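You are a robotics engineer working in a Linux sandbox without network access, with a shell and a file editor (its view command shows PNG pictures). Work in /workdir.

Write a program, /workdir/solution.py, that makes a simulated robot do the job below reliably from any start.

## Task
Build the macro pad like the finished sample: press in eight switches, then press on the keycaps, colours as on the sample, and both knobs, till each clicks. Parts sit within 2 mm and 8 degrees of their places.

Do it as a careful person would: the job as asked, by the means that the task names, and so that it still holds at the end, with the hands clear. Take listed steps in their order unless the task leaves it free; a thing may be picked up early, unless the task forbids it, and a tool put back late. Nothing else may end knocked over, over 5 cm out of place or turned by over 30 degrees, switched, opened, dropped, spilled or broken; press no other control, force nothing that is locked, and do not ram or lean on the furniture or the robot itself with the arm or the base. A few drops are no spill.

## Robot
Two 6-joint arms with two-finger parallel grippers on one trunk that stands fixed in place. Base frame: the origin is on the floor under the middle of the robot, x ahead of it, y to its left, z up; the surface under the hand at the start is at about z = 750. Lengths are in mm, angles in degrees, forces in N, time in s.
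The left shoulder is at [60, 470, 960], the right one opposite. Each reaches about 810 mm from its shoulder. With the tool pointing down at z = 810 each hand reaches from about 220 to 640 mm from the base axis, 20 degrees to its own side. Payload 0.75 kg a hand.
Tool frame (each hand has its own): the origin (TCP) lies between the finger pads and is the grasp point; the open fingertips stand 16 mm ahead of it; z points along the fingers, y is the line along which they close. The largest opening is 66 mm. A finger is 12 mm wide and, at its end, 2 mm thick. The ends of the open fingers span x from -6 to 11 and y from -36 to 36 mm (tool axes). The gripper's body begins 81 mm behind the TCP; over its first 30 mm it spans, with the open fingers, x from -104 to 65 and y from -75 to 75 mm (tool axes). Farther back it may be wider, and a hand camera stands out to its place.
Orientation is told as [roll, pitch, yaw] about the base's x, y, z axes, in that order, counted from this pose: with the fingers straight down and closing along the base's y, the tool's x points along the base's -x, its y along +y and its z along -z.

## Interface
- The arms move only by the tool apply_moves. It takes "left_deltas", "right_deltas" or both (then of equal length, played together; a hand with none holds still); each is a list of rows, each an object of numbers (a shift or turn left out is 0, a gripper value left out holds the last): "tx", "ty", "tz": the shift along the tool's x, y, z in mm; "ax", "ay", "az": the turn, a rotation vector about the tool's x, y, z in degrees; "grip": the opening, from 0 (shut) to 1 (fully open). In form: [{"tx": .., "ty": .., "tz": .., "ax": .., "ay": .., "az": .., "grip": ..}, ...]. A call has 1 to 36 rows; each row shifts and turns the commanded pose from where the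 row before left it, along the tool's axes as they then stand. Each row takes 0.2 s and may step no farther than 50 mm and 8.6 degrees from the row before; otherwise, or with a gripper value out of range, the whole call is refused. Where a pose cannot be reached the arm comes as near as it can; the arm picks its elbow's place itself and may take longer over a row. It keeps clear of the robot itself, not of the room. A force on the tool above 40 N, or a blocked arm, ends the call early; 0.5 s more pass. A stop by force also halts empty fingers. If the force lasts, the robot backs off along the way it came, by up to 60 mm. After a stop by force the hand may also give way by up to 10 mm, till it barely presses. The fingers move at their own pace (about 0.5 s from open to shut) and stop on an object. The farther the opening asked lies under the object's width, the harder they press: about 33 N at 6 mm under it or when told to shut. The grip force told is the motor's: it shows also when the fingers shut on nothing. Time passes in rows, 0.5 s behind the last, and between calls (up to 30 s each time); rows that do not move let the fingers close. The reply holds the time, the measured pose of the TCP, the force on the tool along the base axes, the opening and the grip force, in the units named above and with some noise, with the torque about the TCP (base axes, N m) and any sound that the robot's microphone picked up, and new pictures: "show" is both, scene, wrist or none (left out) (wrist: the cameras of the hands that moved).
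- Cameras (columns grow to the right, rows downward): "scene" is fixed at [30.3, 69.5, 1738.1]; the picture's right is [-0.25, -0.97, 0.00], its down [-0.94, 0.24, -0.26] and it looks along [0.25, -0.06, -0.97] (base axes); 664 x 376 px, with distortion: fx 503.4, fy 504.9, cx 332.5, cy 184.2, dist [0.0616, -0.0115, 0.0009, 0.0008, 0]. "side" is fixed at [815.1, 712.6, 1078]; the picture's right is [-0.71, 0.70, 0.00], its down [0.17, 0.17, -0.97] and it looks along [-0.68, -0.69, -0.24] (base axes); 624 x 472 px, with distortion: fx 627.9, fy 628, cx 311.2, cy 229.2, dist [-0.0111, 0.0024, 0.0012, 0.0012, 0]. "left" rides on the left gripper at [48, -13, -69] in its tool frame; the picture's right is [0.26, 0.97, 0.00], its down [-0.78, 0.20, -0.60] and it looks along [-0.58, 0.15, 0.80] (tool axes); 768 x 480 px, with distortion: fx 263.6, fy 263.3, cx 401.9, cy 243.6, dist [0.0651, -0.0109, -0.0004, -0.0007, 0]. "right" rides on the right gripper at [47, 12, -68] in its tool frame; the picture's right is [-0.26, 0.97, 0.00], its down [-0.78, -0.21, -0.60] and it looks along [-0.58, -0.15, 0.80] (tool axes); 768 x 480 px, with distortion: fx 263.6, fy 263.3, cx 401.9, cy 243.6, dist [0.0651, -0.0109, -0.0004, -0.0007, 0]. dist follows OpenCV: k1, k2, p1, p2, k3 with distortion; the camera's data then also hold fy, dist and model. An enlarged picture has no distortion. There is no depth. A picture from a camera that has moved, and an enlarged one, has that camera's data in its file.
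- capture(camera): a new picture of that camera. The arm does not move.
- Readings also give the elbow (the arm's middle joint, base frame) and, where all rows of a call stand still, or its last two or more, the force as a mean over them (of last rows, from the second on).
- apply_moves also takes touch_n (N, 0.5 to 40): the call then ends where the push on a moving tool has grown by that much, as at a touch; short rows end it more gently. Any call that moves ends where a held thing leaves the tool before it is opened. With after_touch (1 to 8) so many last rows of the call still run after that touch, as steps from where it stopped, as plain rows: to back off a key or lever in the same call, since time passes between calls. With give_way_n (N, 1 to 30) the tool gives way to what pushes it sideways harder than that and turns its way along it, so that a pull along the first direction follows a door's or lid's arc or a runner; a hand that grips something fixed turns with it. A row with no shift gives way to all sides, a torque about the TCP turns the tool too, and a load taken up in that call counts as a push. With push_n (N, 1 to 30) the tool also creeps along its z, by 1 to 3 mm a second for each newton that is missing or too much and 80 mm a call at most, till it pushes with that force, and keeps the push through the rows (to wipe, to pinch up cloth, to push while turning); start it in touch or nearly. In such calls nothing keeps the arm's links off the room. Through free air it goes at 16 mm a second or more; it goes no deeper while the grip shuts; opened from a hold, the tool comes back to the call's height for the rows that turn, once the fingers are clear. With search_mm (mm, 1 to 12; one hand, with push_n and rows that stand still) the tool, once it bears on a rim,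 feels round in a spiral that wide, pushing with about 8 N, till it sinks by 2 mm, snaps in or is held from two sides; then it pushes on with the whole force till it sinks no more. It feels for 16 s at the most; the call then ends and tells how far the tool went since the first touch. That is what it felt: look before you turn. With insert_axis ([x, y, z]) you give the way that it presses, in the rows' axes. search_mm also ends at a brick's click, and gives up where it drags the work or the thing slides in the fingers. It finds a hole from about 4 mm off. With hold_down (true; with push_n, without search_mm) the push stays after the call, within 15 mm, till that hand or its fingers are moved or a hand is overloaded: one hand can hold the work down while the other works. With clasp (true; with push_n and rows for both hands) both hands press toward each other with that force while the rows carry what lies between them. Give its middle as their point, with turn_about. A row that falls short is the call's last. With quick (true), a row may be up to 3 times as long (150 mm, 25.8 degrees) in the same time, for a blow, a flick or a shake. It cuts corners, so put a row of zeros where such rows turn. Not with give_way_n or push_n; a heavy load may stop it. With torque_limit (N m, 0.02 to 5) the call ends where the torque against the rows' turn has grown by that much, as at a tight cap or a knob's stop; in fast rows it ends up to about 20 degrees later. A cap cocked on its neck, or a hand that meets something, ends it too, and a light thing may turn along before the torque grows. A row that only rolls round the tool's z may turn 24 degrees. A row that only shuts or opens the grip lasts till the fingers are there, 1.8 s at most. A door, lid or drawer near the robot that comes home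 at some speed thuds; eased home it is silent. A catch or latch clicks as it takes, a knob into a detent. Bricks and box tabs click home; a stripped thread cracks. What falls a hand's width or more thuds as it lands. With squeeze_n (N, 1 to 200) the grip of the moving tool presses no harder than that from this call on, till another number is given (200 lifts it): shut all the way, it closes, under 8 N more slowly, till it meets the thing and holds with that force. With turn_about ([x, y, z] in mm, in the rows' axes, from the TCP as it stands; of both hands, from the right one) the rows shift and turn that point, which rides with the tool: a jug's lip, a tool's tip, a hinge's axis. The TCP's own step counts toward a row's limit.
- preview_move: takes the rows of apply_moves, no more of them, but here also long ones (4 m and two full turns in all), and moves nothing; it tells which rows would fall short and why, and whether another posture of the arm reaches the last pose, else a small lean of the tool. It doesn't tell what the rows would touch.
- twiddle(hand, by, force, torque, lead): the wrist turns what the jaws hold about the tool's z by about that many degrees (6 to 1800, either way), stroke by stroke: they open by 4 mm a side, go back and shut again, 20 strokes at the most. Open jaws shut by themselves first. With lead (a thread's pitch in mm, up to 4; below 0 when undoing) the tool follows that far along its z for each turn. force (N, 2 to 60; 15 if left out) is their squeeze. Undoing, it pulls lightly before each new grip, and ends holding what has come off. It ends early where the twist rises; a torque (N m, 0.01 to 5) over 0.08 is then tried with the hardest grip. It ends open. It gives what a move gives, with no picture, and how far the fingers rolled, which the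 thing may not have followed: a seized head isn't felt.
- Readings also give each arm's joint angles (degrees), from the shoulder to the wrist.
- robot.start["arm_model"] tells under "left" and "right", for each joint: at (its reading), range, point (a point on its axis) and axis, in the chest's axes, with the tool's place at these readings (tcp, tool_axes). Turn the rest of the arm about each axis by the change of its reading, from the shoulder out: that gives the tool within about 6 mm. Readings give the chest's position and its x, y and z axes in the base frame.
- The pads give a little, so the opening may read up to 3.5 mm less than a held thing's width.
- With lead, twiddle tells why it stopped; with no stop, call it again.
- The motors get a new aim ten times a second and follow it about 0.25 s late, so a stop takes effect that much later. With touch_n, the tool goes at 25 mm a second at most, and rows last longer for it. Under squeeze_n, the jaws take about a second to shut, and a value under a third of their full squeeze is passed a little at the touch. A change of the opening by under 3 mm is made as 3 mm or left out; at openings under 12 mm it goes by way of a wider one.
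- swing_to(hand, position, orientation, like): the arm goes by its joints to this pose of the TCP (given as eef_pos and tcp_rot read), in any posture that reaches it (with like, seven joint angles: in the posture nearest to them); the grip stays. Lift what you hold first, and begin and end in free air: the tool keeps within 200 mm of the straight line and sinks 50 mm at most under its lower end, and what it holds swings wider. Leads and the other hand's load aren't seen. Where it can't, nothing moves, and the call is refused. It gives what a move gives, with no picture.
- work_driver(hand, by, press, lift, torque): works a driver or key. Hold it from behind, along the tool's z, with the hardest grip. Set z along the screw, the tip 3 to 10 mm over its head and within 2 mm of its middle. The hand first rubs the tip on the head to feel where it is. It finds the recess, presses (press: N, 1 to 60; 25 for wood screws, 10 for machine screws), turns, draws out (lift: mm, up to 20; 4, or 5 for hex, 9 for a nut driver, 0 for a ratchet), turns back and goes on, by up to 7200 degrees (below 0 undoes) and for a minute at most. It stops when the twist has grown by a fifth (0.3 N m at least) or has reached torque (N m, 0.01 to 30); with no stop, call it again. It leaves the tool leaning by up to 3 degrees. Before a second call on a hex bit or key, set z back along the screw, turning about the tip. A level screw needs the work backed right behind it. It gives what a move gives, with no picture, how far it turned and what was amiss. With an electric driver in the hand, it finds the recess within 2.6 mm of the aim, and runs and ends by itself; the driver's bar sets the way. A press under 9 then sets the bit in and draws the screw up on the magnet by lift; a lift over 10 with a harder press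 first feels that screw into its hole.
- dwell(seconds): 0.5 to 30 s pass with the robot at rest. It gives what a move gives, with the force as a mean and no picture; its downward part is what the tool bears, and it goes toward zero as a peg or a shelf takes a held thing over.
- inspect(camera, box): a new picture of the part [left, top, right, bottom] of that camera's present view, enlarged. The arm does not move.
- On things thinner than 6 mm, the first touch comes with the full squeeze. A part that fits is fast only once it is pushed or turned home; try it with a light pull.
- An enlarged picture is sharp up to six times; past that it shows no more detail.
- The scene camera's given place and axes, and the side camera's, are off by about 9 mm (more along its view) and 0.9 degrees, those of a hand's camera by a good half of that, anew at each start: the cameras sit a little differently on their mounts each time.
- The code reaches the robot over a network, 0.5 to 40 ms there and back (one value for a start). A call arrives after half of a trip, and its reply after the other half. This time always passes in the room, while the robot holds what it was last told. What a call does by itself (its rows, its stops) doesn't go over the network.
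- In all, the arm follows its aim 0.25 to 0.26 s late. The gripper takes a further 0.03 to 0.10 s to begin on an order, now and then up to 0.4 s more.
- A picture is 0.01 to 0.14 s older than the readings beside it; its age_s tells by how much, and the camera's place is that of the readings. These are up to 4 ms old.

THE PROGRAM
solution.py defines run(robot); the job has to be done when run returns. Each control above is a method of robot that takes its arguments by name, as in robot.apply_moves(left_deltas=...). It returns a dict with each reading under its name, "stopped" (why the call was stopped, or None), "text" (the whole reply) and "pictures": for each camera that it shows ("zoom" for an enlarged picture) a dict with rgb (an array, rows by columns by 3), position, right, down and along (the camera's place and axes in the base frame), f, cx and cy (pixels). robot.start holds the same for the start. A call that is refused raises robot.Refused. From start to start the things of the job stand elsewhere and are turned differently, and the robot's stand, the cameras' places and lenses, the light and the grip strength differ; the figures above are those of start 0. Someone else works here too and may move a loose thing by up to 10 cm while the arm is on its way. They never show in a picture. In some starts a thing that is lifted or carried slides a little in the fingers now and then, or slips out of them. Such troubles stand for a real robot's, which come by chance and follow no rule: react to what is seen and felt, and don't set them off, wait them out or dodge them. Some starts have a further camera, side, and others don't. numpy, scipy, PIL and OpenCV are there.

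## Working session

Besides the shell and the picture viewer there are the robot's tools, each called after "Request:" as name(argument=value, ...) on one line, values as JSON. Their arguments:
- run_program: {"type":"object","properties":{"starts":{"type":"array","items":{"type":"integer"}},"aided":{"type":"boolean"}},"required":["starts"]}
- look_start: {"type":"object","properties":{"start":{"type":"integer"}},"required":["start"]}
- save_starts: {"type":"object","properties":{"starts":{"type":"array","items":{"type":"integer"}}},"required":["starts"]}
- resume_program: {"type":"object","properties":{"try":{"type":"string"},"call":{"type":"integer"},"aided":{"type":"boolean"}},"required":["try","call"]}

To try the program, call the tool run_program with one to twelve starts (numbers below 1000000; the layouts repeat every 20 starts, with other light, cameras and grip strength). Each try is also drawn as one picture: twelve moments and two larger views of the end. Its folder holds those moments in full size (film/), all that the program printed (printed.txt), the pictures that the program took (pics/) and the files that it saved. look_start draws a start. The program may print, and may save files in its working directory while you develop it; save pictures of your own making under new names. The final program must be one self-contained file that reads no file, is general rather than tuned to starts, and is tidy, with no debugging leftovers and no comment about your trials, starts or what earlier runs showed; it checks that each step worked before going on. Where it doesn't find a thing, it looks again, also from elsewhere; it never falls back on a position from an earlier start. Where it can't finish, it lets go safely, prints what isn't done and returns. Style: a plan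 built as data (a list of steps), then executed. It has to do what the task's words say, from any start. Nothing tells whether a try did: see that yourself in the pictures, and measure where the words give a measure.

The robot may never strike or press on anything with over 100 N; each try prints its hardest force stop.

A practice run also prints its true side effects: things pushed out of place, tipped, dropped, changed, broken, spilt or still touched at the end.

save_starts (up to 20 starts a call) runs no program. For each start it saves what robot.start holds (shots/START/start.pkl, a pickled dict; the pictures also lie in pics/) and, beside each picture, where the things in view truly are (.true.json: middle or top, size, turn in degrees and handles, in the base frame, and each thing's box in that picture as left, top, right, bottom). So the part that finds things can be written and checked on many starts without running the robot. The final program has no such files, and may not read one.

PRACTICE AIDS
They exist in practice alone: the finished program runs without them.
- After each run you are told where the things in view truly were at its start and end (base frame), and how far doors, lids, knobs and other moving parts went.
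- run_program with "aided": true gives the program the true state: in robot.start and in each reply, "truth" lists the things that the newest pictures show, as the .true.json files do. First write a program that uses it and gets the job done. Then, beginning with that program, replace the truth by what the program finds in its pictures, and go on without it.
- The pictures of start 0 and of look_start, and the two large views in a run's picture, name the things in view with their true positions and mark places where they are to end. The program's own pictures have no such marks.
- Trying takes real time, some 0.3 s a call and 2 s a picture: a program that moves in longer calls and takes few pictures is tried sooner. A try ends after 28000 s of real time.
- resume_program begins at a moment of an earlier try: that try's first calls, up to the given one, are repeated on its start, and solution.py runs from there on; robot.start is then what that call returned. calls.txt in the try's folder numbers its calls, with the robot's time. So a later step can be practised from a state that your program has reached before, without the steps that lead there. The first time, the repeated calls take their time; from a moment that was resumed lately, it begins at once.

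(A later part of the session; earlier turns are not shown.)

```bash
cd /workdir && grep -v "^scan\|snap .* id " runs/032_start61/log.txt | sed -n '30,200p' | cut -c1-200
```

```text
    cap [ 430.2 -297.2  749. ] yaw 58 tilt 0 m 0.00 [-1.   -0.02]
    cap [ 404.6 -191.1  755.3] yaw 54 tilt 0 m 0.10 [-1.   -0.02]
    cap [ 477.8 -246.9  748.5] yaw 60 tilt 0 m 0.05 [ 0.99 -0.12]
    cap [ 483.5 -290.6  753.1] yaw 49 tilt 0 m 0.13 [ 0.1  -0.13]
    cap [ 331.  -175.3  755.4] yaw 6 tilt 0 m 0.17 [ 0.99 -0.11]
    switch [383.1 -81.6 756.8] yaw 36 tilt 0 m 0.04 
    switch [338.5  63.7 753.6] yaw 11 tilt 0 m 0.10 
    cap [392.3   8.1 751.9] yaw 42 tilt 0 m 0.15 [ 0.07 -0.09]
    switch [352.9 105.9 749.7] yaw -10 tilt 0 m 0.11 
    cap [384.1 157.5 749.3] yaw 47 tilt 0 m 0.17 [ 0.25 -0.97]
    cap [422.3  69.3 750.6] yaw 3 tilt 0 m 0.11 [ 0.26 -0.97]
    switch [429.5  10.8 753. ] yaw -11 tilt 0 m 0.10 
    switch [609.1 109.4 755.1] yaw 46 tilt 0 m 0.15 
    switch [605.3 -27.4 750.7] yaw 65 tilt 0 m 0.08 
    switch [617.9 235.8 752.3] yaw 4 tilt 0 m 0.18 
    knob [423.3 334.4 750.4] yaw -13 tilt 0 m 0.23 
    switch [492.  324.7 754. ] yaw 33 tilt 0 m 0.18 
    knob [332.1 147.4 750. ] yaw 7 tilt 0 m 0.22 
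PICK switch [492.  324.7 754. ] yaw 33 tilt 0 by left lean 8 yaw -57 strain 1.4 t 161.7 call 176
  snap 17 confirm switch 0.65 v1.00 [493.1 325.1 749.9] yaw 33 tilt 0 moved [ 1.2  0.3 -4.1  0.2  0.1 -0.1] t 166.1
  snap 18 straddle switch 0.60 v1.00 [493.2 324.9 750. ] yaw 33 tilt 0 moved [ 0.  -0.1  0.1  0.2  0.2 -0.1] t 168.0
     lined miss [0.52 0.07] h 2.8 tries 0.0 stretch 479 tilt 8 lag [[0.0, -0.3, -0.1], [-0.0, 0.2, 0.2]]
     sank 0.78
     sank -0.43
  snap 19 straddle switch 0.66 v1.00 [493.1 324.8 750.3] yaw 33 tilt 0 moved [-0.1 -0.2  0.2  0.2  0.2  0. ] t 171.2
     lined miss [0.9  0.03] h 3.9 tries 3.0 stretch 476 tilt 8 lag [[0.0, 0.2, -0.1], [0.0, 0.1, 0.2]]
     sank 0.84
     sank -0.54
  snap 20 straddle switch 0.66 v1.00 [493.4 324.8 750.1] yaw 33 tilt 0 moved [ 0.2  0.1 -0.2  0.2  0.2 -0. ] t 180.6
   held 14.4 [ 0.6 -0.  -0.7] t 181.8
INSERT switch 1 t 181.8
  snap 21 see_load switch 0.62 v0.82 [486.2  92.6 796.6] yaw 88 tilt 1 moved [-0.6  1.1 -0.1 -1.1 -0.9 -0.7] t 187.3
  snap 22 case 0.77 v0.63 [513.7  44.9 767.6] yaw -91 tilt 0 moved [-0.66  0.49 -0.42  0.07 -0.35  0.03] sd [0.05 0.05 0.25 0.39 0.31 0.08]
     lined miss [0.54 0.19] h 4.6 tries 4.1 stretch 555 tilt 7 lag [[0.0, 0.2, 0.2], [-0.0, 0.1, 0.2]]
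     F0 at 0.76 1.21 5.16 f [ 2.5 -0.7  7.6] op 14.4
     F3 at 0.86 1.34 4.96 f [ 3.7 -1.6 13. ] op 14.4
     F6 at 0.76 1.34 4.96 f [ 4.7 -2.4 12.9] op 14.4
  snap 23 see_load switch 0.58 v0.82 [488.3  89.9 767. ] yaw 89 tilt 0 moved [-0.8  0.2 -0.5  0.1 -0.1 -0. ] t 199.1
PRESS switch 1 t 202.5
  snap 24 case 0.76 v0.59 [514.   44.7 767.5] yaw -92 tilt 0 moved [ 0.32 -0.21 -0.16 -0.09 -0.08 -0.09] sd [0.05 0.05 0.24 0.37 0.27 0.08]
  snap 25 check_seated switch 0.66 v1.00 [488.   90.6 764.1] yaw -92 tilt 0 moved [-0.1  0.2  0.2 -0.1 -0.  -0.1] t 202.5
     lined miss [0.71 0.33] h 3.8 tries 0.0 stretch 550 tilt 8 lag [[0.0, 0.5, 0.1], [-0.0, 0.0, 0.2]]
     F0 at -0.26 0.46 18.58 f [-0.9  0.1  4.9] op 0.0
     F3 at -0.36 0.35 18.49 f [-3.9  3.4  5.9] op 0.0
     F6 at -0.71 0.23 18.18 f [-6.9  6.   8. ] op 0.0
   !! 209.4 ['heard: snap'] None [488.  95. 796.]
     F9 at -0.70 0.61 16.88 f [-4.1  3.9  9.3] op 0.0
PICK switch [338.5  63.7 753.6] yaw 11 tilt 0 by left lean 8 yaw 11 strain 2.5 t 211.0 call 217
  snap 26 confirm switch 0.67 v1.00 [340.3  66.  749.5] yaw 11 tilt 0 moved [ 1.8  2.3 -4.1 -0.2  0.1 -0.2] t 215.4
  snap 27 straddle switch 0.67 v1.00 [340.5  65.8 749.8] yaw 11 tilt 0 moved [ 0.2 -0.2  0.3 -0.2  0.1  0. ] t 217.4
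     lined miss [-0.26  0.82] h 3.5 tries 5.1 stretch 503 tilt 7 lag [[0.1, 0.5, 0.1], [-0.0, 0.0, 0.1]]
     sank -1.81
     sank -1.21
  snap 28 straddle switch 0.70 v1.00 [340.5  66.1 749.9] yaw 11 tilt 0 moved [ 0.   0.2  0.1 -0.2 -0.  -0. ] t 229.2
     lined miss [-0.16  0.54] h 4.3 tries 0.0 stretch 504 tilt 8 lag [[0.1, 0.5, 0.1], [-0.0, -0.0, 0.1]]
     sank -0.18
     sank -1.66
  snap 29 straddle switch 0.67 v1.00 [340.5  66.  750.1] yaw 11 tilt 0 moved [-0.1 -0.1  0.2 -0.2  0.   0. ] t 233.7
   held 14.4 [-0.2 -0.1 -1.5] t 234.9
INSERT switch 2 t 234.9
  snap 30 see_load switch 0.59 v0.82 [485.1  73.1 792.8] yaw 88 tilt 0 moved [-1.1  0.4 -0.8 -0.3 -0.2  0.1] t 238.6
  snap 31 case 0.70 v0.64 [513.8  44.8 767.8] yaw -92 tilt 0 moved [-0.11  0.06  0.21 -0.39  0.13 -0.08] sd [0.05 0.05 0.18 0.33 0.27 0.09]
     lined miss [-0.32  0.71] h 2.2 tries 7.2 stretch 562 tilt 8 lag [[0.1, 0.5, 0.2], [-0.1, 0.1, 1.0]]
     F0 at -0.02 0.52 4.26 f [-4.9  4.1  4.5] op 14.4
     F3 at 0.18 0.73 4.16 f [-0.6  0.2  9.6] op 14.4
     F6 at 0.18 0.74 4.16 f [ 5.4 -5.2 13.5] op 14.4
  snap 32 see_load switch 0.57 v0.82 [488.2  70.7 767.4] yaw 88 tilt 1 moved [ 0.1 -0.6  0.7 -0.  -0.2 -0.1] t 255.8
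  snap 33 see_load switch 0.60 v0.82 [489.   70.6 777. ] yaw 88 tilt 1 moved [-0.2  0.2 -0.   0.  -0.2  0. ] t 257.4
  snap 34 case 0.65 v0.59 [513.4  45.2 768. ] yaw -92 tilt 0 moved [-0.19  0.43  0.14  0.01 -0.03 -0.09] sd [0.04 0.05 0.14 0.27 0.24 0.09]
     lined miss [-0.12  0.29] h 4.4 tries 2.0 stretch 563 tilt 8 lag [[0.1, 0.6, 0.2], [0.0, -0.2, 1.1]]
     F0 at -0.18 -0.41 5.03 f [-5.8  5.5  4.5] op 14.4
     F3 at -0.08 -0.21 4.83 f [ 3.5 -2.2 11.4] op 14.4
     F6 at -0.09 -0.34 4.92 f [-8.9  6.9  8.7] op 14.4
  snap 35 see_load switch 0.57 v0.82 [487.2  71.7 767.8] yaw 88 tilt 0 moved [ 0.4 -0.3  0.2 -0.1 -0.2 -0.1] t 265.4
  snap 36 see_load switch 0.59 v0.82 [490.1  70.  783.2] yaw 88 tilt 2 moved [-0.3  0.5 -0.7 -0.1 -0.   0. ] t 267.0
  snap 37 case 0.67 v0.59 [513.4  44.9 767.9] yaw -92 tilt 0 moved [ 0.07 -0.3  -0.06 -0.08  0.1   0.01] sd [0.04 0.05 0.15 0.29 0.26 0.09]
     lined miss [-0.18  0.6 ] h 1.9 tries 4.1 stretch 565 tilt 8 lag [[0.1, 0.5, 0.5], [0.0, -0.1, 1.4]]
     F0 at -1.29 0.27 4.43 f [-10.7   7.9   3. ] op 14.4
     F3 at -1.13 0.49 4.33 f [-8.9  8.2  5.7] op 14.4
     F6 at -1.01 0.75 4.22 f [ 4.6 -4.1 15.6] op 14.4
  snap 38 see_load switch 0.57 v0.82 [488.4  72.4 767.6] yaw 88 tilt 0 moved [ 0.5 -0.2  0.7  0.  -0.1 -0.1] t 278.7
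  snap 39 see_load switch 0.60 v0.82 [488.3  73.  776.2] yaw 88 tilt 1 moved [-0.3 -0.2 -0.3 -0.1 -0.   0.1] t 280.4
  snap 40 case 0.65 v0.59 [513.3  45.1 767.8] yaw -92 tilt 1 moved [-0.03  0.2  -0.1  -0.01 -0.23 -0.03] sd [0.04 0.05 0.14 0.3  0.24 0.09]
     lined miss [0.24 0.49] h 3.0 tries 6.1 stretch 566 tilt 8 lag [[0.1, 0.6, 0.4], [-0.0, 0.5, 0.0]]
     F0 at 0.44 0.64 5.90 f [-7.2  5.3  2. ] op 14.4
     F3 at 0.54 0.57 5.01 f [ 3.4 -1.3  4.5] op 14.4
     F6 at 0.21 0.10 4.91 f [-1.3  1.4  6.9] op 14.4
  snap 41 see_load switch 0.58 v0.82 [487.3  72.1 767.8] yaw 88 tilt 1 moved [ 0.3  0.4  0.4  0.  -0.1 -0. ] t 295.4
  snap 42 see_load switch 0.58 v0.82 [488.4  71.8 779.4] yaw 88 tilt 1 moved [-0.5 -0.3 -0.3 -0.   0.   0.1] t 297.1
  snap 43 case 0.65 v0.60 [513.1  45.  768.1] yaw -92 tilt 1 moved [-0.06 -0.13  0.22  0.03 -0.04  0.04] sd [0.04 0.05 0.13 0.29 0.24 0.09]
     lined miss [0.55 0.4 ] h 3.5 tries 4.0 stretch 564 tilt 8 lag [[0.1, 0.7, 0.2], [-0.0, 0.2, 0.7]]
     F0 at 0.09 0.10 4.80 f [-8.   7.1  4. ] op 14.4
     F3 at 0.29 0.43 4.71 f [-7.1  5.9  7.3] op 14.4
     F6 at 0.36 0.45 4.71 f [-5.   5.   9.4] op 14.4
  snap 44 see_load switch 0.58 v0.82 [487.5  71.5 767.9] yaw 89 tilt 1 moved [ 0.3  0.2  0.4  0.  -0.1 -0.3] t 308.7
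  snap 45 see_load switch 0.60 v0.82 [487.3  72.4 779.5] yaw 89 tilt 1 moved [ 0.1  0.3 -0.5 -0.   0.   0.2] t 310.3
  snap 46 case 0.63 v0.60 [513.2  45.1 768.1] yaw -92 tilt 0 moved [0.19 0.08 0.02 0.01 0.13 0.02] sd [0.04 0.05 0.15 0.3  0.25 0.09]
     lined miss [-0.06  0.55] h 1.4 tries 3.1 stretch 566 tilt 8 lag [[0.1, 0.7, 0.2], [-0.0, 0.3, 0.4]]
     F0 at -0.25 0.88 4.62 f [-10.1   9.1   3.6] op 14.4
     F3 at -0.26 0.94 4.51 f [-9.3  8.4  5.7] op 14.4
     F6 at -0.26 1.07 4.42 f [ 6.7 -6.2 12.5] op 14.4
  snap 47 see_load switch 0.58 v0.82 [487.9  71.5 767.8] yaw 88 tilt 0 moved [-0.1 -0.5  0.6  0.  -0.1 -0.1] t 320.2
press home switch 2: the part doesn't go into switch 2
RECOVER t 321.9 call 311 [(array([489.,  75., 799.]), 14.4), (array([ 268., -469., 1002.]), 65.9)]
PUT [344.  68. 768.] lean 8 part [340.2  67.  750.8] yaw 11 tilt 1 t 323.5
   resync left 323.5 travel
     F2 at 343.77 75.71 750.14 f [ 4.8 -3.9 10.5] op 14.4
  snap 48 LOST PAD 
FOUND PAD [513.9  44.4 768. ] yaw -92 tilt 0
  snap 49 LOST PAD 
FOUND PAD [ 512.  -143.8  768. ] yaw -90 tilt 0
PICK switch [352.9 105.9 749.7] yaw -10 tilt 0 by left lean 8 yaw -10 strain 2.8 t 338.9 call 330
   resync left 338.9 travel
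  snap 50 confirm switch 0.67 v1.00 [352.9 107.4 750. ] yaw -10 tilt 0 moved [-0.   1.6  0.3 -0.1 -0.  -0.3] t 343.2
  snap 51 straddle switch 0.68 v1.00 [352.6 107.4 750.2] yaw -10 tilt 0 moved [-0.3 -0.   0.2 -0.1  0.2  0. ] t 345.2
     lined miss [ 0.47 -0.46] h 4.8 tries 0.0 stretch 489 tilt 8 lag [[0.0, 0.2, 0.0], [-0.0, 0.1, 0.1]]
     sank -0.81
     sank -0.51
  snap 52 straddle switch 0.65 v1.00 [353.  107.4 750.2] yaw -10 tilt 0 moved [ 0.3 -0.   0.  -0.2  0.1 -0.1] t 348.5
   held 14.4 [ 0.7 -0.  -0.5] t 349.7
INSERT switch 2 t 349.7
  snap 53 see_load switch 0.59 v0.84 [485.9  72.4 796.2] yaw 88 tilt 1 moved [-0.6 -0.3  0.1 -0.4  0.2  0.1] t 354.0
  snap 54 case 0.74 v0.64 [513.1  45.  767.8] yaw -92 tilt 0 moved [-0.8   0.61 -0.21 -0.32 -0.13 -0.03] sd [0.05 0.05 0.19 0.35 0.29 0.09]
     lined miss [ 0.28 -0.06] h 3.4 tries 4.1 stretch 559 tilt 8 lag [[0.0, 0.2, 0.0], [-0.0, 0.4, 0.1]]
     F0 at 0.56 1.02 5.42 f [-0.9  1.   2.1] op 14.4
     F3 at -0.10 0.25 4.61 f [-5.4  4.2  5. ] op 14.4
     F6 at -0.07 0.37 4.42 f [ 7.3 -4.7 12.2] op 14.4
  snap 55 see_load switch 0.58 v0.84 [487.4  71.3 767.1] yaw 88 tilt 0 moved [ 0.2 -0.5  0.1 -0.2  0.  -0. ] t 365.9
PRESS switch 2 t 369.4
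  snap 56 case 0.73 v0.59 [513.1  45.3 768.1] yaw -92 tilt 0 moved [ 0.05  0.29  0.27  0.02  0.05 -0.08] sd [0.04 0.05 0.17 0.32 0.27 0.09]
  snap 57 check_seated switch 0.66 v1.00 [486.6  72.  764.6] yaw -92 tilt 0 moved [-0.3 -0.   0.2  0.1 -0.2  0.3] t 369.4
     lined miss [-0.36  0.55] h 5.4 tries 1.0 stretch 560 tilt 8 lag [[0.0, 0.3, -0.0], [-0.0, -0.1, 0.6]]
     F0 at -0.41 -0.43 18.97 f [-3.4  3.5  5. ] op 0.0
     F3 at -0.41 -0.33 18.87 f [-6.9  5.7  6.8] op 0.0
   !! 377.5 ['heard: snap'] None [487.  76. 797.]
     F6 at -0.80 -0.75 17.88 f [-6.3  5.8  6.4] op 0.0
PICK switch [429.5  10.8 753. ] yaw -11 tilt 0 by left lean 15 yaw 169 strain 5.4 t 379.0 call 364
  snap 58 confirm switch 0.72 v1.00 [429.4  12.4 750. ] yaw -11 tilt 1 moved [-0.1  1.6 -2.9  0.  -0.6 -0.2] t 389.3
  snap 59 straddle switch 0.69 v1.00 [429.   12.4 749.8] yaw -11 tilt 0 moved [-0.4  0.1 -0.3  0.1  0.1 -0.1] t 391.3
     lined miss [ 0.07 -0.61] h 2.7 tries 0.0 stretch 545 tilt 15 lag [[0.0, 0.3, 0.1], [-0.0, 0.1, 0.5]]
     sank -1.72
     sank -0.82
  snap 60 straddle switch 0.70 v1.00 [428.9  12.3 750.1] yaw -11 tilt 0 moved [-0.1 -0.1  0.3  0.2 -0.1  0. ] t 394.5
   held 14.7 [ 0.   0.  -0.9] t 395.8
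INSERT switch 3 t 395.8
  snap 61 see_load switch 0.59 v0.82 [486.1  54.5 798.1] yaw 90 tilt 0 moved [-0.4  1.2 -0.  -0.3 -0.1  1.7] t 405.4
  snap 62 case 0.67 v0.60 [512.9  45.  768. ] yaw -92 tilt 0 moved [-0.16 -0.3  -0.06 -0.04  0.07  0.09] sd [0.05 0.05 0.14 0.24 0.24 0.07]
     lined miss [0.16 0.14] h 3.5 tries 2.1 stretch 557 tilt 15 lag [[0.0, 0.3, 0.2], [-0.0, 0.1, 0.5]]
     F0 at 0.12 0.25 4.85 f [-2.   2.2  4.1] op 14.7
     F3 at 0.43 0.50 4.56 f [-2.5  2.7  8.4] op 14.7
     F6 at 0.46 0.49 4.56 f [ 3.  -2.  10.7] op 14.7
  snap 63 see_load switch 0.58 v0.82 [486.   52.9 766.7] yaw 88 tilt 1 moved [-0.6  0.6 -0.8 -0.1 -0.1 -0.5] t 413.9
PRESS switch 3 t 417.4
  snap 64 case 0.66 v0.55 [513.   45.  767.9] yaw -92 tilt 0 moved [ 0.06 -0.01 -0.09  0.03  0.15 -0.04] sd [0.05 0.05 0.13 0.22 0.24 0.07]
  snap 65 check_seated switch 0.65 v1.00 [486.   52.9 764.2] yaw -92 tilt 0 moved [-0.2  0.2 -0.2  0.1 -0.3 -0.3] t 417.4
     lined miss [ 0.08 -0.83] h 5.5 tries 0.0 stretch 558 tilt 15 lag [[0.0, 0.3, 0.4], [-0.0, -0.1, 0.5]]
     F0 at 1.08 0.31 18.74 f [-8.8  8.4  2.8] op 0.0
     F3 at 1.38 0.75 18.55 f [ 2.5 -2.   5.9] op 0.0
     F6 at 1.08 0.51 18.24 f [-6.   5.3  8.5] op 0.0
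   !! 425.0 ['heard: snap'] None [487.  56. 797.]
     F9 at 1.28 0.53 17.25 f [ 3.9 -2.8 10.3] op 0.0
PICK switch [617.9 235.8 752.3] yaw 4 tilt 0 by left lean 15 yaw -176 strain 9.0 t 426.6 call 397
  snap 66 confirm switch 0.72 v1.00 [616.5 234.9 750. ] yaw 4 tilt 1 moved [-1.4 -0.9 -2.3  0.2 -0.5 -0.1] t 436.4
  snap 67 straddle switch 0.71 v1.00 [616.6 234.8 750.2] yaw 4 tilt 0 moved [ 0.1 -0.1  0.2  0.2 -0.1 -0. ] t 438.3
     lined miss [ 0.1 -0.7] h 2.2 tries 0.0 stretch 551 tilt 15 lag [[0.0, 0.5, -0.1], [-0.0, 0.3, 0.4]]
     sank 1.24
     sank 1.34
  snap 68 straddle switch 0.70 v1.00 [616.6 234.9 750.3] yaw 4 tilt 0 moved [-0.   0.2  0.1  0.2 -0.1 -0. ] t 441.6
     lined miss [ 0.57 -0.33] h 5.1 tries 2.1 stretch 550 tilt 15 lag [[0.0, 0.5, -0.1], [-0.0, 0.1, 0.2]]
     sank 0.87
     sank -0.85
```

```bash
cd /workdir && diff dev/src_031/80_job.py src/80_job.py | head -220; cat dev/ins2.py
```

```text
31c31
<         return width - 5 < self.arm.opening < width + 2
---
>         return width - 3.5 < self.arm.opening < width + 2
58a59
>         self.heard = self.bench.clicks
71c72,76
<         """After trouble: lift the hands clear, and put back what is held."""
---
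>         self.put_back()
>         self.bench.check_pads()
> 
>     def put_back(self):
>         """Lift the hands clear, and put back what is held."""
161a167,168
>         if beyond_pad(self.bench.pads[CASE], part.centre) < 0 and not self.bench.see_case(arm):
>             raise Lost("the case has been moved")
170a178
>         self.bench.vet(part)
180,183c188,190
<     def pick(self, part, route):
<         arm, shape = self.bench.use(route.arm), part.shape
<         arm.travel(arm.posture(shifted(self.grasp_pose(part, route), 30 * UP)), HIGH, grip=HANDLING[shape].width + WIDE)
<         self.confirm(arm, part)
---
>     def straddle(self, part, route):
>         """Lower the open fingers around a part."""
>         arm, shape, tip = route.arm, part.shape, fingertip(route.lean)
185c192
<         for attempt in range(5):
---
>         for attempt in range(4):
189a197
>             self.bench.vet(part)
191,195c199,214
<             miss = gap(arm.tool, grasp)
<             if attempt == 4 or norm(miss[:2]) < 2.0 and abs(miss[2]) < 0.9 + 0.2 * attempt:
<                 break
<             arm.go(*[shifted(grasp, 8 * UP)] * (attempt > 0), grasp, fine=True)
<         if self.bench.floor(part.centre) > DESK:  # there it may be stuck, and not give way to the first finger
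---
>             miss = apply(grasp, tip) - apply(arm.tool, tip)
>             if norm(miss[:2]) < 1.2 + 0.6 * attempt and abs(miss[2]) < 0.3 + 0.6 * attempt:
>                 return
>             if attempt:
>                 arm.lift(10)
>             self.descend(arm, grasp, tip, 0, 1.0)
>             for above in (1.2, 0.2):
>                 arm.lower(tip, apply(grasp, tip)[2] + above)
>         raise Blocked(f"the fingers don't get down around the {shape.name}")
> 
>     def pick(self, part, route):
>         arm, shape = self.bench.use(route.arm), part.shape
>         arm.travel(arm.posture(shifted(self.grasp_pose(part, route), 30 * UP)), HIGH, grip=HANDLING[shape].width + WIDE)
>         self.confirm(arm, part)
>         self.straddle(part, route)
>         if not is_plumb(part.pose) or self.bench.floor(part.centre) > DESK:  # it may not give way to the first finger
226c245
<         arm.go(shifted(arm.tool, 10 * UP), shifted(arm.tool, 30 * UP), pace=15)
---
>         arm.lift(30)
255a275,277
>         tips = apply(inv(self.bench.pads[CASE]) @ goal @ inv(load.pose), finger_points(load.arm.opening))
>         if tips[:, 2].min() + HANDLING[seat.shape].entered < 1:
>             raise Trouble("the part sits too deep in the fingers")
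278c300
<                 arm.go(shifted(arm.tool, 12 * UP), pace=15)
---
>                 arm.lift(12)
305,308c327,331
<         if not (self.clicked or load.held):
<             raise Lost(f"the {load.part.shape.name} has left the fingers")
<         aside = abs(apply(inv(goal) @ arm.tool, load.foot)[:2]).max()
<         return self.clicked or height() < handling.entered - 1.5 * (aside > 1.3)
---
>         if self.clicked:
>             return True
>         self.see_load()
>         landed = inv(goal) @ arm.tool @ load.pose
>         return is_plumb(landed) and height() < handling.entered - 1.5 * (abs(landed[:2, 3]).max() > 1.3)
340c363
<             arm.go(shifted(arm.tool, 30 * UP), pace=15)
---
>             arm.lift(30)
372c395
< ENDING = [Step("put down what is held", Job.recover), Step("take the hands away", Job.withdraw)]
---
> ENDING = [Step("put down what is held", Job.put_back), Step("take the hands away", Job.withdraw)]
import sys,re,glob,numpy as np
kind,pre=sys.argv[1:3]
for d in sorted(glob.glob(f'runs/{pre}*')):
    L=open(d+'/log.txt').read().split('\n'); out=[]
    pick=held=None
    for i,l in enumerate(L):
        if l.startswith('PICK'): pick=l; last=None
        if ' pick ' in l: last=l
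        if l.startswith('   held'): held=l
        if l.startswith('INSERT '+kind):
            sl=next(x for x in L[i:] if 'see_load' in x)
            f=[x for x in L[i:i+14] if x.startswith('     F')]
            sc=re.search(r'see_load \w+ ([\d.]+)',sl).group(1)
            mv=np.array(re.search(r'moved \[(.*?)\]',sl).group(1).split(),float)
            z=re.search(r'\[(.*?)\]',last).group(1).split()[2]
            lean=re.search(r'lean (-?\d+)',pick).group(1)
            h=[x.split()[4] for x in f[:3]]
            out.append(f"  {l.split()[2]} z{z} lean {lean:>3} {held[8:32]:24s} sc {sc} mv {mv[:3]} rot {np.linalg.norm(mv[3:5]):.0f} h {h[-1] if h else None}")
    print(d); print('\n'.join(out))
```

```bash
cd /workdir && grep -v "^scan\|snap .* id " runs/032_start61/log.txt | sed -n '200,640p' | grep -v "snap .* case \|LOST PAD\|FOUND PAD" | cut -c1-150 | awk '/INSERT cap 3/{f=1} {if(!f||1)print}' | sed -n '1,330p' | grep -n "PICK\|sank\|held\|press home\|straddle" | cut -c1-150 | head -120
```

```text
1:     sank -0.85
2:  snap 69 straddle switch 0.70 v1.00 [616.6 234.9 750.4] yaw 4 tilt 0 moved [ 0.   0.   0.1  0.3 -0.1  0. ] t 449.3
3:   held 14.4 [-0.   0.1 -1. ] t 450.5
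19:PICK switch [383.1 -81.6 756.8] yaw 36 tilt 0 by left lean -22 yaw -54 strain 15.1 t 482.2 call 438
21:  snap 76 straddle switch 0.54 v1.00 [383.9 -81.2 755.3] yaw 36 tilt 0 moved [ 0.2  0.1 -0.2 -0.1  0.5 -0.2] t 490.3
22:press home switch 5: something is in the left hand's way
26:PICK switch [339.3  68.7 750.3] yaw 11 tilt 0 by left lean 15 yaw 11 strain 11.3 t 503.4 call 460
29:  snap 80 straddle switch 0.71 v1.00 [340.   68.6 750. ] yaw 11 tilt 0 moved [-0.   0.1 -0.  -0.1 -0.3 -0.1] t 510.0
31:     sank 0.34
32:     sank -1.44
33:  snap 81 straddle switch 0.70 v1.00 [340.1  68.7 750. ] yaw 11 tilt 1 moved [ 0.1  0.1  0.  -0.  -0.5  0. ] t 513.2
35:     sank 1.72
36:     sank -1.26
37:  snap 82 straddle switch 0.68 v1.00 [340.1  68.8 750.3] yaw 11 tilt 0 moved [ 0.1  0.2  0.3 -0.1 -0.   0.1] t 517.2
38:   held 14.4 [ 0.2 -0.  -1.5] t 518.4
55:PICK switch [609.1 109.4 755.1] yaw 46 tilt 0 by left lean -22 yaw -44 strain 21.7 t 552.0 call 501
57:  snap 89 straddle switch 0.62 v1.00 [612.3 114.8 750.4] yaw 46 tilt 0 moved [ 0.1  0.2 -0.2 -0.1  0.1  0.1] t 556.1
59:     sank -1.67
60:     sank -0.78
61:  snap 90 straddle switch 0.62 v1.00 [612.2 114.4 750.5] yaw 46 tilt 0 moved [-0.  -0.4  0.1 -0.2 -0.1  0. ] t 561.1
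62:   held 14.4 [-1.3 -0.  -0.6] t 562.3
79:PICK switch [383.9 -81.2 755.3] yaw 36 tilt 0 by right lean 0 yaw 126 strain 0.1 t 601.0 call 540
81:  snap 97 straddle switch 0.54 v1.00 [383.8 -82.1 755.1] yaw 37 tilt 0 moved [-0.2  0.1  0.1 -0.3 -0.2 -0.1] t 608.8
83:     sank 0.04
84:     sank 0.02
85:  snap 98 straddle switch 0.61 v1.00 [383.8 -82.  755.1] yaw 37 tilt 0 moved [ 0.   0.1  0.  -0.3 -0.1  0.1] t 612.1
87:     sank -1.09
88:     sank -0.59
89:  snap 99 straddle switch 0.55 v1.00 [383.6 -81.8 755.1] yaw 37 tilt 0 moved [-0.2  0.2 -0.  -0.3 -0.2  0. ] t 618.2
90:   held 14.4 [-0.9 -0.  -0.8] t 619.4
93:PICK switch [348.3  -5.4 748.9] yaw -179 tilt 0 by left lean 22 yaw -179 strain 21.7 t 628.2 call 561
97:  snap 101 straddle switch 0.76 v1.00 [348.3  -4.9 749.8] yaw -180 tilt 0 moved [-0.2 -0.  -0.4  0.2 -0.1 -0. ] t 644.1
99:     sank -1.63
100:     sank -2.55
101:  snap 102 straddle switch 0.72 v1.00 [348.4  -4.7 750.1] yaw -180 tilt 0 moved [ 0.1  0.2  0.3  0.3 -0.2  0. ] t 651.0
103:     sank -0.63
104:     sank 0.05
105:  snap 103 straddle switch 0.73 v1.00 [348.2  -4.9 750. ] yaw -180 tilt 0 moved [-0.2 -0.1 -0.1  0.3 -0.2 -0. ] t 658.9
106:   held 14.4 [-0.8 -0.1 -0.2] t 660.1
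123:PICK switch [605.3 -27.4 750.7] yaw 65 tilt 0 by right lean -41 yaw 65 strain 172.7 t 704.0 call 610
125:  snap 110 straddle switch 0.60 v1.00 [605.1 -26.7 750.8] yaw 65 tilt 0 moved [ 0.2  0.3 -0.1 -0.  -0.  -0. ] t 711.0
127:     sank 1.60
128:     sank -0.25
129:  snap 111 straddle switch 0.60 v1.00 [605.  -27.  750.7] yaw 65 tilt 0 moved [-0.1 -0.3 -0.1  0.  -0.   0.1] t 714.3
130:   held 14.4 [-0.9 -0.  -0.4] t 715.5
133:PICK switch [348.7  -3.1 750.3] yaw 1 tilt 0 by left lean 29 yaw 91 strain 26.9 t 725.8 call 625
137:  snap 113 straddle switch 0.50 v1.00 [345.4  -4.4 746.7] yaw 1 tilt 1 moved [-0.8 -0.5 -3.2 -0.4  0.4  0. ] t 738.1
139:     sank -0.56
140:     sank -0.56
141:  snap 114 straddle switch 0.68 v1.00 [346.2  -4.  750.1] yaw 1 tilt 0 moved [ 0.7  0.3  3.4  0.1 -0.1 -0. ] t 743.1
143:     sank 0.09
144:     sank 0.70
145:  snap 115 straddle switch 0.65 v1.00 [346.1  -4.  750.5] yaw 1 tilt 0 moved [-0.1  0.   0.5  0.1 -0.1  0. ] t 747.2
146:   held 14.4 [-0.6 -0.   0.2] t 748.5
165:PICK cap [ 404.6 -191.1  755.3] yaw 54 tilt 0 by right lean 0 yaw 144 strain 0.1 t 796.0 call 677
167:  snap 122 straddle cap 0.74 v1.00 [ 404.5 -190.1  755. ] yaw 54 tilt 2 moved [ 0.3 -0.   0.1 -2.1 -0.8  0.1] t 803.8
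169:     sank -0.06
170:     sank 0.56
171:  snap 123 straddle cap 0.71 v1.00 [ 404.3 -190.   755.2] yaw 54 tilt 2 moved [-0.1 -0.1  0.2 -2.1 -1.   0.1] t 812.4
172:   held 16.3 [-0.3 -0.   0.7] t 813.5
175:PICK cap [348.6  -3.  750. ] yaw -179 tilt 0 by left lean 8 yaw -179 strain 1.4 t 822.1 call 695
179:  snap 125 straddle cap 0.71 v1.00 [347.5  -1.5 749.3] yaw 179 tilt 2 moved [-0.2  0.1 -0.4  0.7 -1.5 -0.2] t 837.9
181:     sank -1.57
182:     sank -0.57
183:  snap 126 straddle cap 0.74 v1.00 [347.4  -1.6 749.5] yaw 179 tilt 2 moved [ 0.   0.   0.3  0.8 -1.5 -0. ] t 841.3
184:   held 16.6 [-0.5  0.  -0.6] t 842.4
204:PICK cap [384.1 157.5 749.3] yaw 47 tilt 0 by left lean 8 yaw 47 strain 2.4 t 896.5 call 746
206:  snap 133 straddle cap 0.72 v1.00 [383.4 159.4 750.4] yaw 47 tilt 1 moved [-0.   0.1  0.2 -0.   0.9  0. ] t 901.8
208:     sank -0.18
209:     sank 0.62
210:  snap 134 straddle cap 0.71 v1.00 [383.5 159.4 750.3] yaw 47 tilt 1 moved [-0.  -0.  -0.1 -0.1  0.9 -0. ] t 905.2
212:     sank -0.41
213:     sank -0.41
214:  snap 135 straddle cap 0.71 v1.00 [383.4 159.7 750.5] yaw 47 tilt 1 moved [-0.2  0.3  0.2 -0.1  0.9 -0. ] t 918.4
215:   held 16.3 [-2.2 -0.  -0.7] t 919.5
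224:PICK cap [392.3   8.1 751.9] yaw 42 tilt 0 by left lean -15 yaw -48 strain 6.1 t 938.0 call 780
226:  snap 139 straddle cap 0.68 v1.00 [392.8   9.4 750.4] yaw 42 tilt 1 moved [-0.4  0.  -0.  -0.5  0.6 -0.1] t 945.6
228:     sank 0.38
229:     sank 1.38
230:  snap 140 straddle cap 0.76 v1.00 [392.8   9.3 750.6] yaw 42 tilt 2 moved [-0.1 -0.2  0.1  0.4  1.5  0. ] t 949.0
232:     sank 0.63
233:     sank 1.62
234:  snap 141 straddle cap 0.76 v1.00 [393.    9.5 750.5] yaw 42 tilt 2 moved [-0.   0.2 -0.1  0.4  1.5 -0. ] t 953.2
236:     sank 2.15
237:     sank 2.55
238:  snap 142 straddle cap 0.73 v1.00 [393.    9.6 750.5] yaw 42 tilt 2 moved [-0.1  0.1 -0.   0.4  1.5 -0. ] t 957.6
240:     sank 1.32
241:     sank 0.92
242:press home cap 3: the fingers don't get down around the cap
246:PICK cap [ 483.5 -290.6  753.1] yaw 49 tilt 0 by right lean 0 yaw 139 strain 0.1 t 980.3 call 821
248:  snap 146 straddle cap 0.62 v1.00 [ 483.8 -290.8  750.8] yaw 49 tilt 2 moved [-0.2 -0.   0.  -2.2 -0.6 -0.1] t 988.2
250:     sank -0.04
251:     sank 0.50
252:  snap 147 straddle cap 0.66 v1.00 [ 484.  -290.4  750.6] yaw 49 tilt 2 moved [ 0.3  0.1 -0.2 -2.2 -0.7  0.1] t 993.4
253:   held 16.3 [ 0.6 -0.  -0.3] t 994.5
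256:PICK cap [350.9  -5.4 749.8] yaw 180 tilt 0 by left lean 15 yaw 180 strain 5.5 t 1003.6 call 837
259:  snap 149 straddle cap 0.69 v1.00 [349.5  -5.7 748.8] yaw 180 tilt 2 moved [-0.2 -0.4 -1.5  1.1 -1.4 -0.1] t 1018.6
261:     sank 0.05
262:     sank -0.27
263:  snap 150 straddle cap 0.73 v1.00 [349.4  -5.3 749. ] yaw 180 tilt 2 moved [-0.   0.5  0.2  1.  -1.4  0. ] t 1023.7
264:   held 16.3 [ 0.7  0.1 -0.3] t 1024.9
275:PICK cap [ 331.  -175.3  755.4] yaw 6 tilt 0 by right lean 0 yaw 96 strain 0.2 t 1056.9 call 868
277:  snap 154 straddle cap 0.72 v1.00 [ 330.7 -174.8  754.6] yaw 6 tilt 2 moved [-0.3 -0.2  0.2 -1.4  0.7  0.1] t 1063.5
279:     sank -1.17
280:     sank -1.39
281:  snap 155 straddle cap 0.67 v1.00 [ 330.8 -174.4  754.2] yaw 6 tilt 1 moved [ 0.   0.3 -0.4 -1.4 -0.1 -0. ] t 1066.8
283:     sank -0.22
284:     sank 0.38
285:  snap 156 straddle cap 0.66 v1.00 [ 330.9 -174.5  754.8] yaw 6 tilt 2 moved [ 0.1 -0.2  0.6 -1.4  0.5 -0. ] t 1070.9
286:   held 16.3 [ 0.9 -0.   0.1] t 1072.1
289:PICK cap [349.6  -3.3 749.6] yaw 180 tilt 0 by left lean 15 yaw 180 strain 8.1 t 1081.9 call 888
292:  snap 158 straddle cap 0.66 v1.00 [348.8  -1.9 748.5] yaw 180 tilt 2 moved [-0.1 -0.1 -1.6  1.2 -1.4 -0.2] t 1097.2
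294:     sank -1.62
295:     sank -0.43
296:  snap 159 straddle cap 0.70 v1.00 [348.8  -2.  749. ] yaw 180 tilt 2 moved [ 0.1  0.   0.5  1.  -1.4  0.1] t 1102.4
297:   held 16.6 [ 0.3  0.  -0.4] t 1103.5
307:PICK cap [ 477.8 -246.9  748.5] yaw 60 tilt 0 by right lean -8 yaw 60 strain 0.9 t 1138.6 call 920
309:  snap 163 straddle cap 0.77 v1.00 [ 478.1 -246.   750.2] yaw 60 tilt 2 moved [-0.1 -0.   0.4 -1.   1.2  0.1] t 1145.1
311:     sank 1.49
312:     sank 0.25
```

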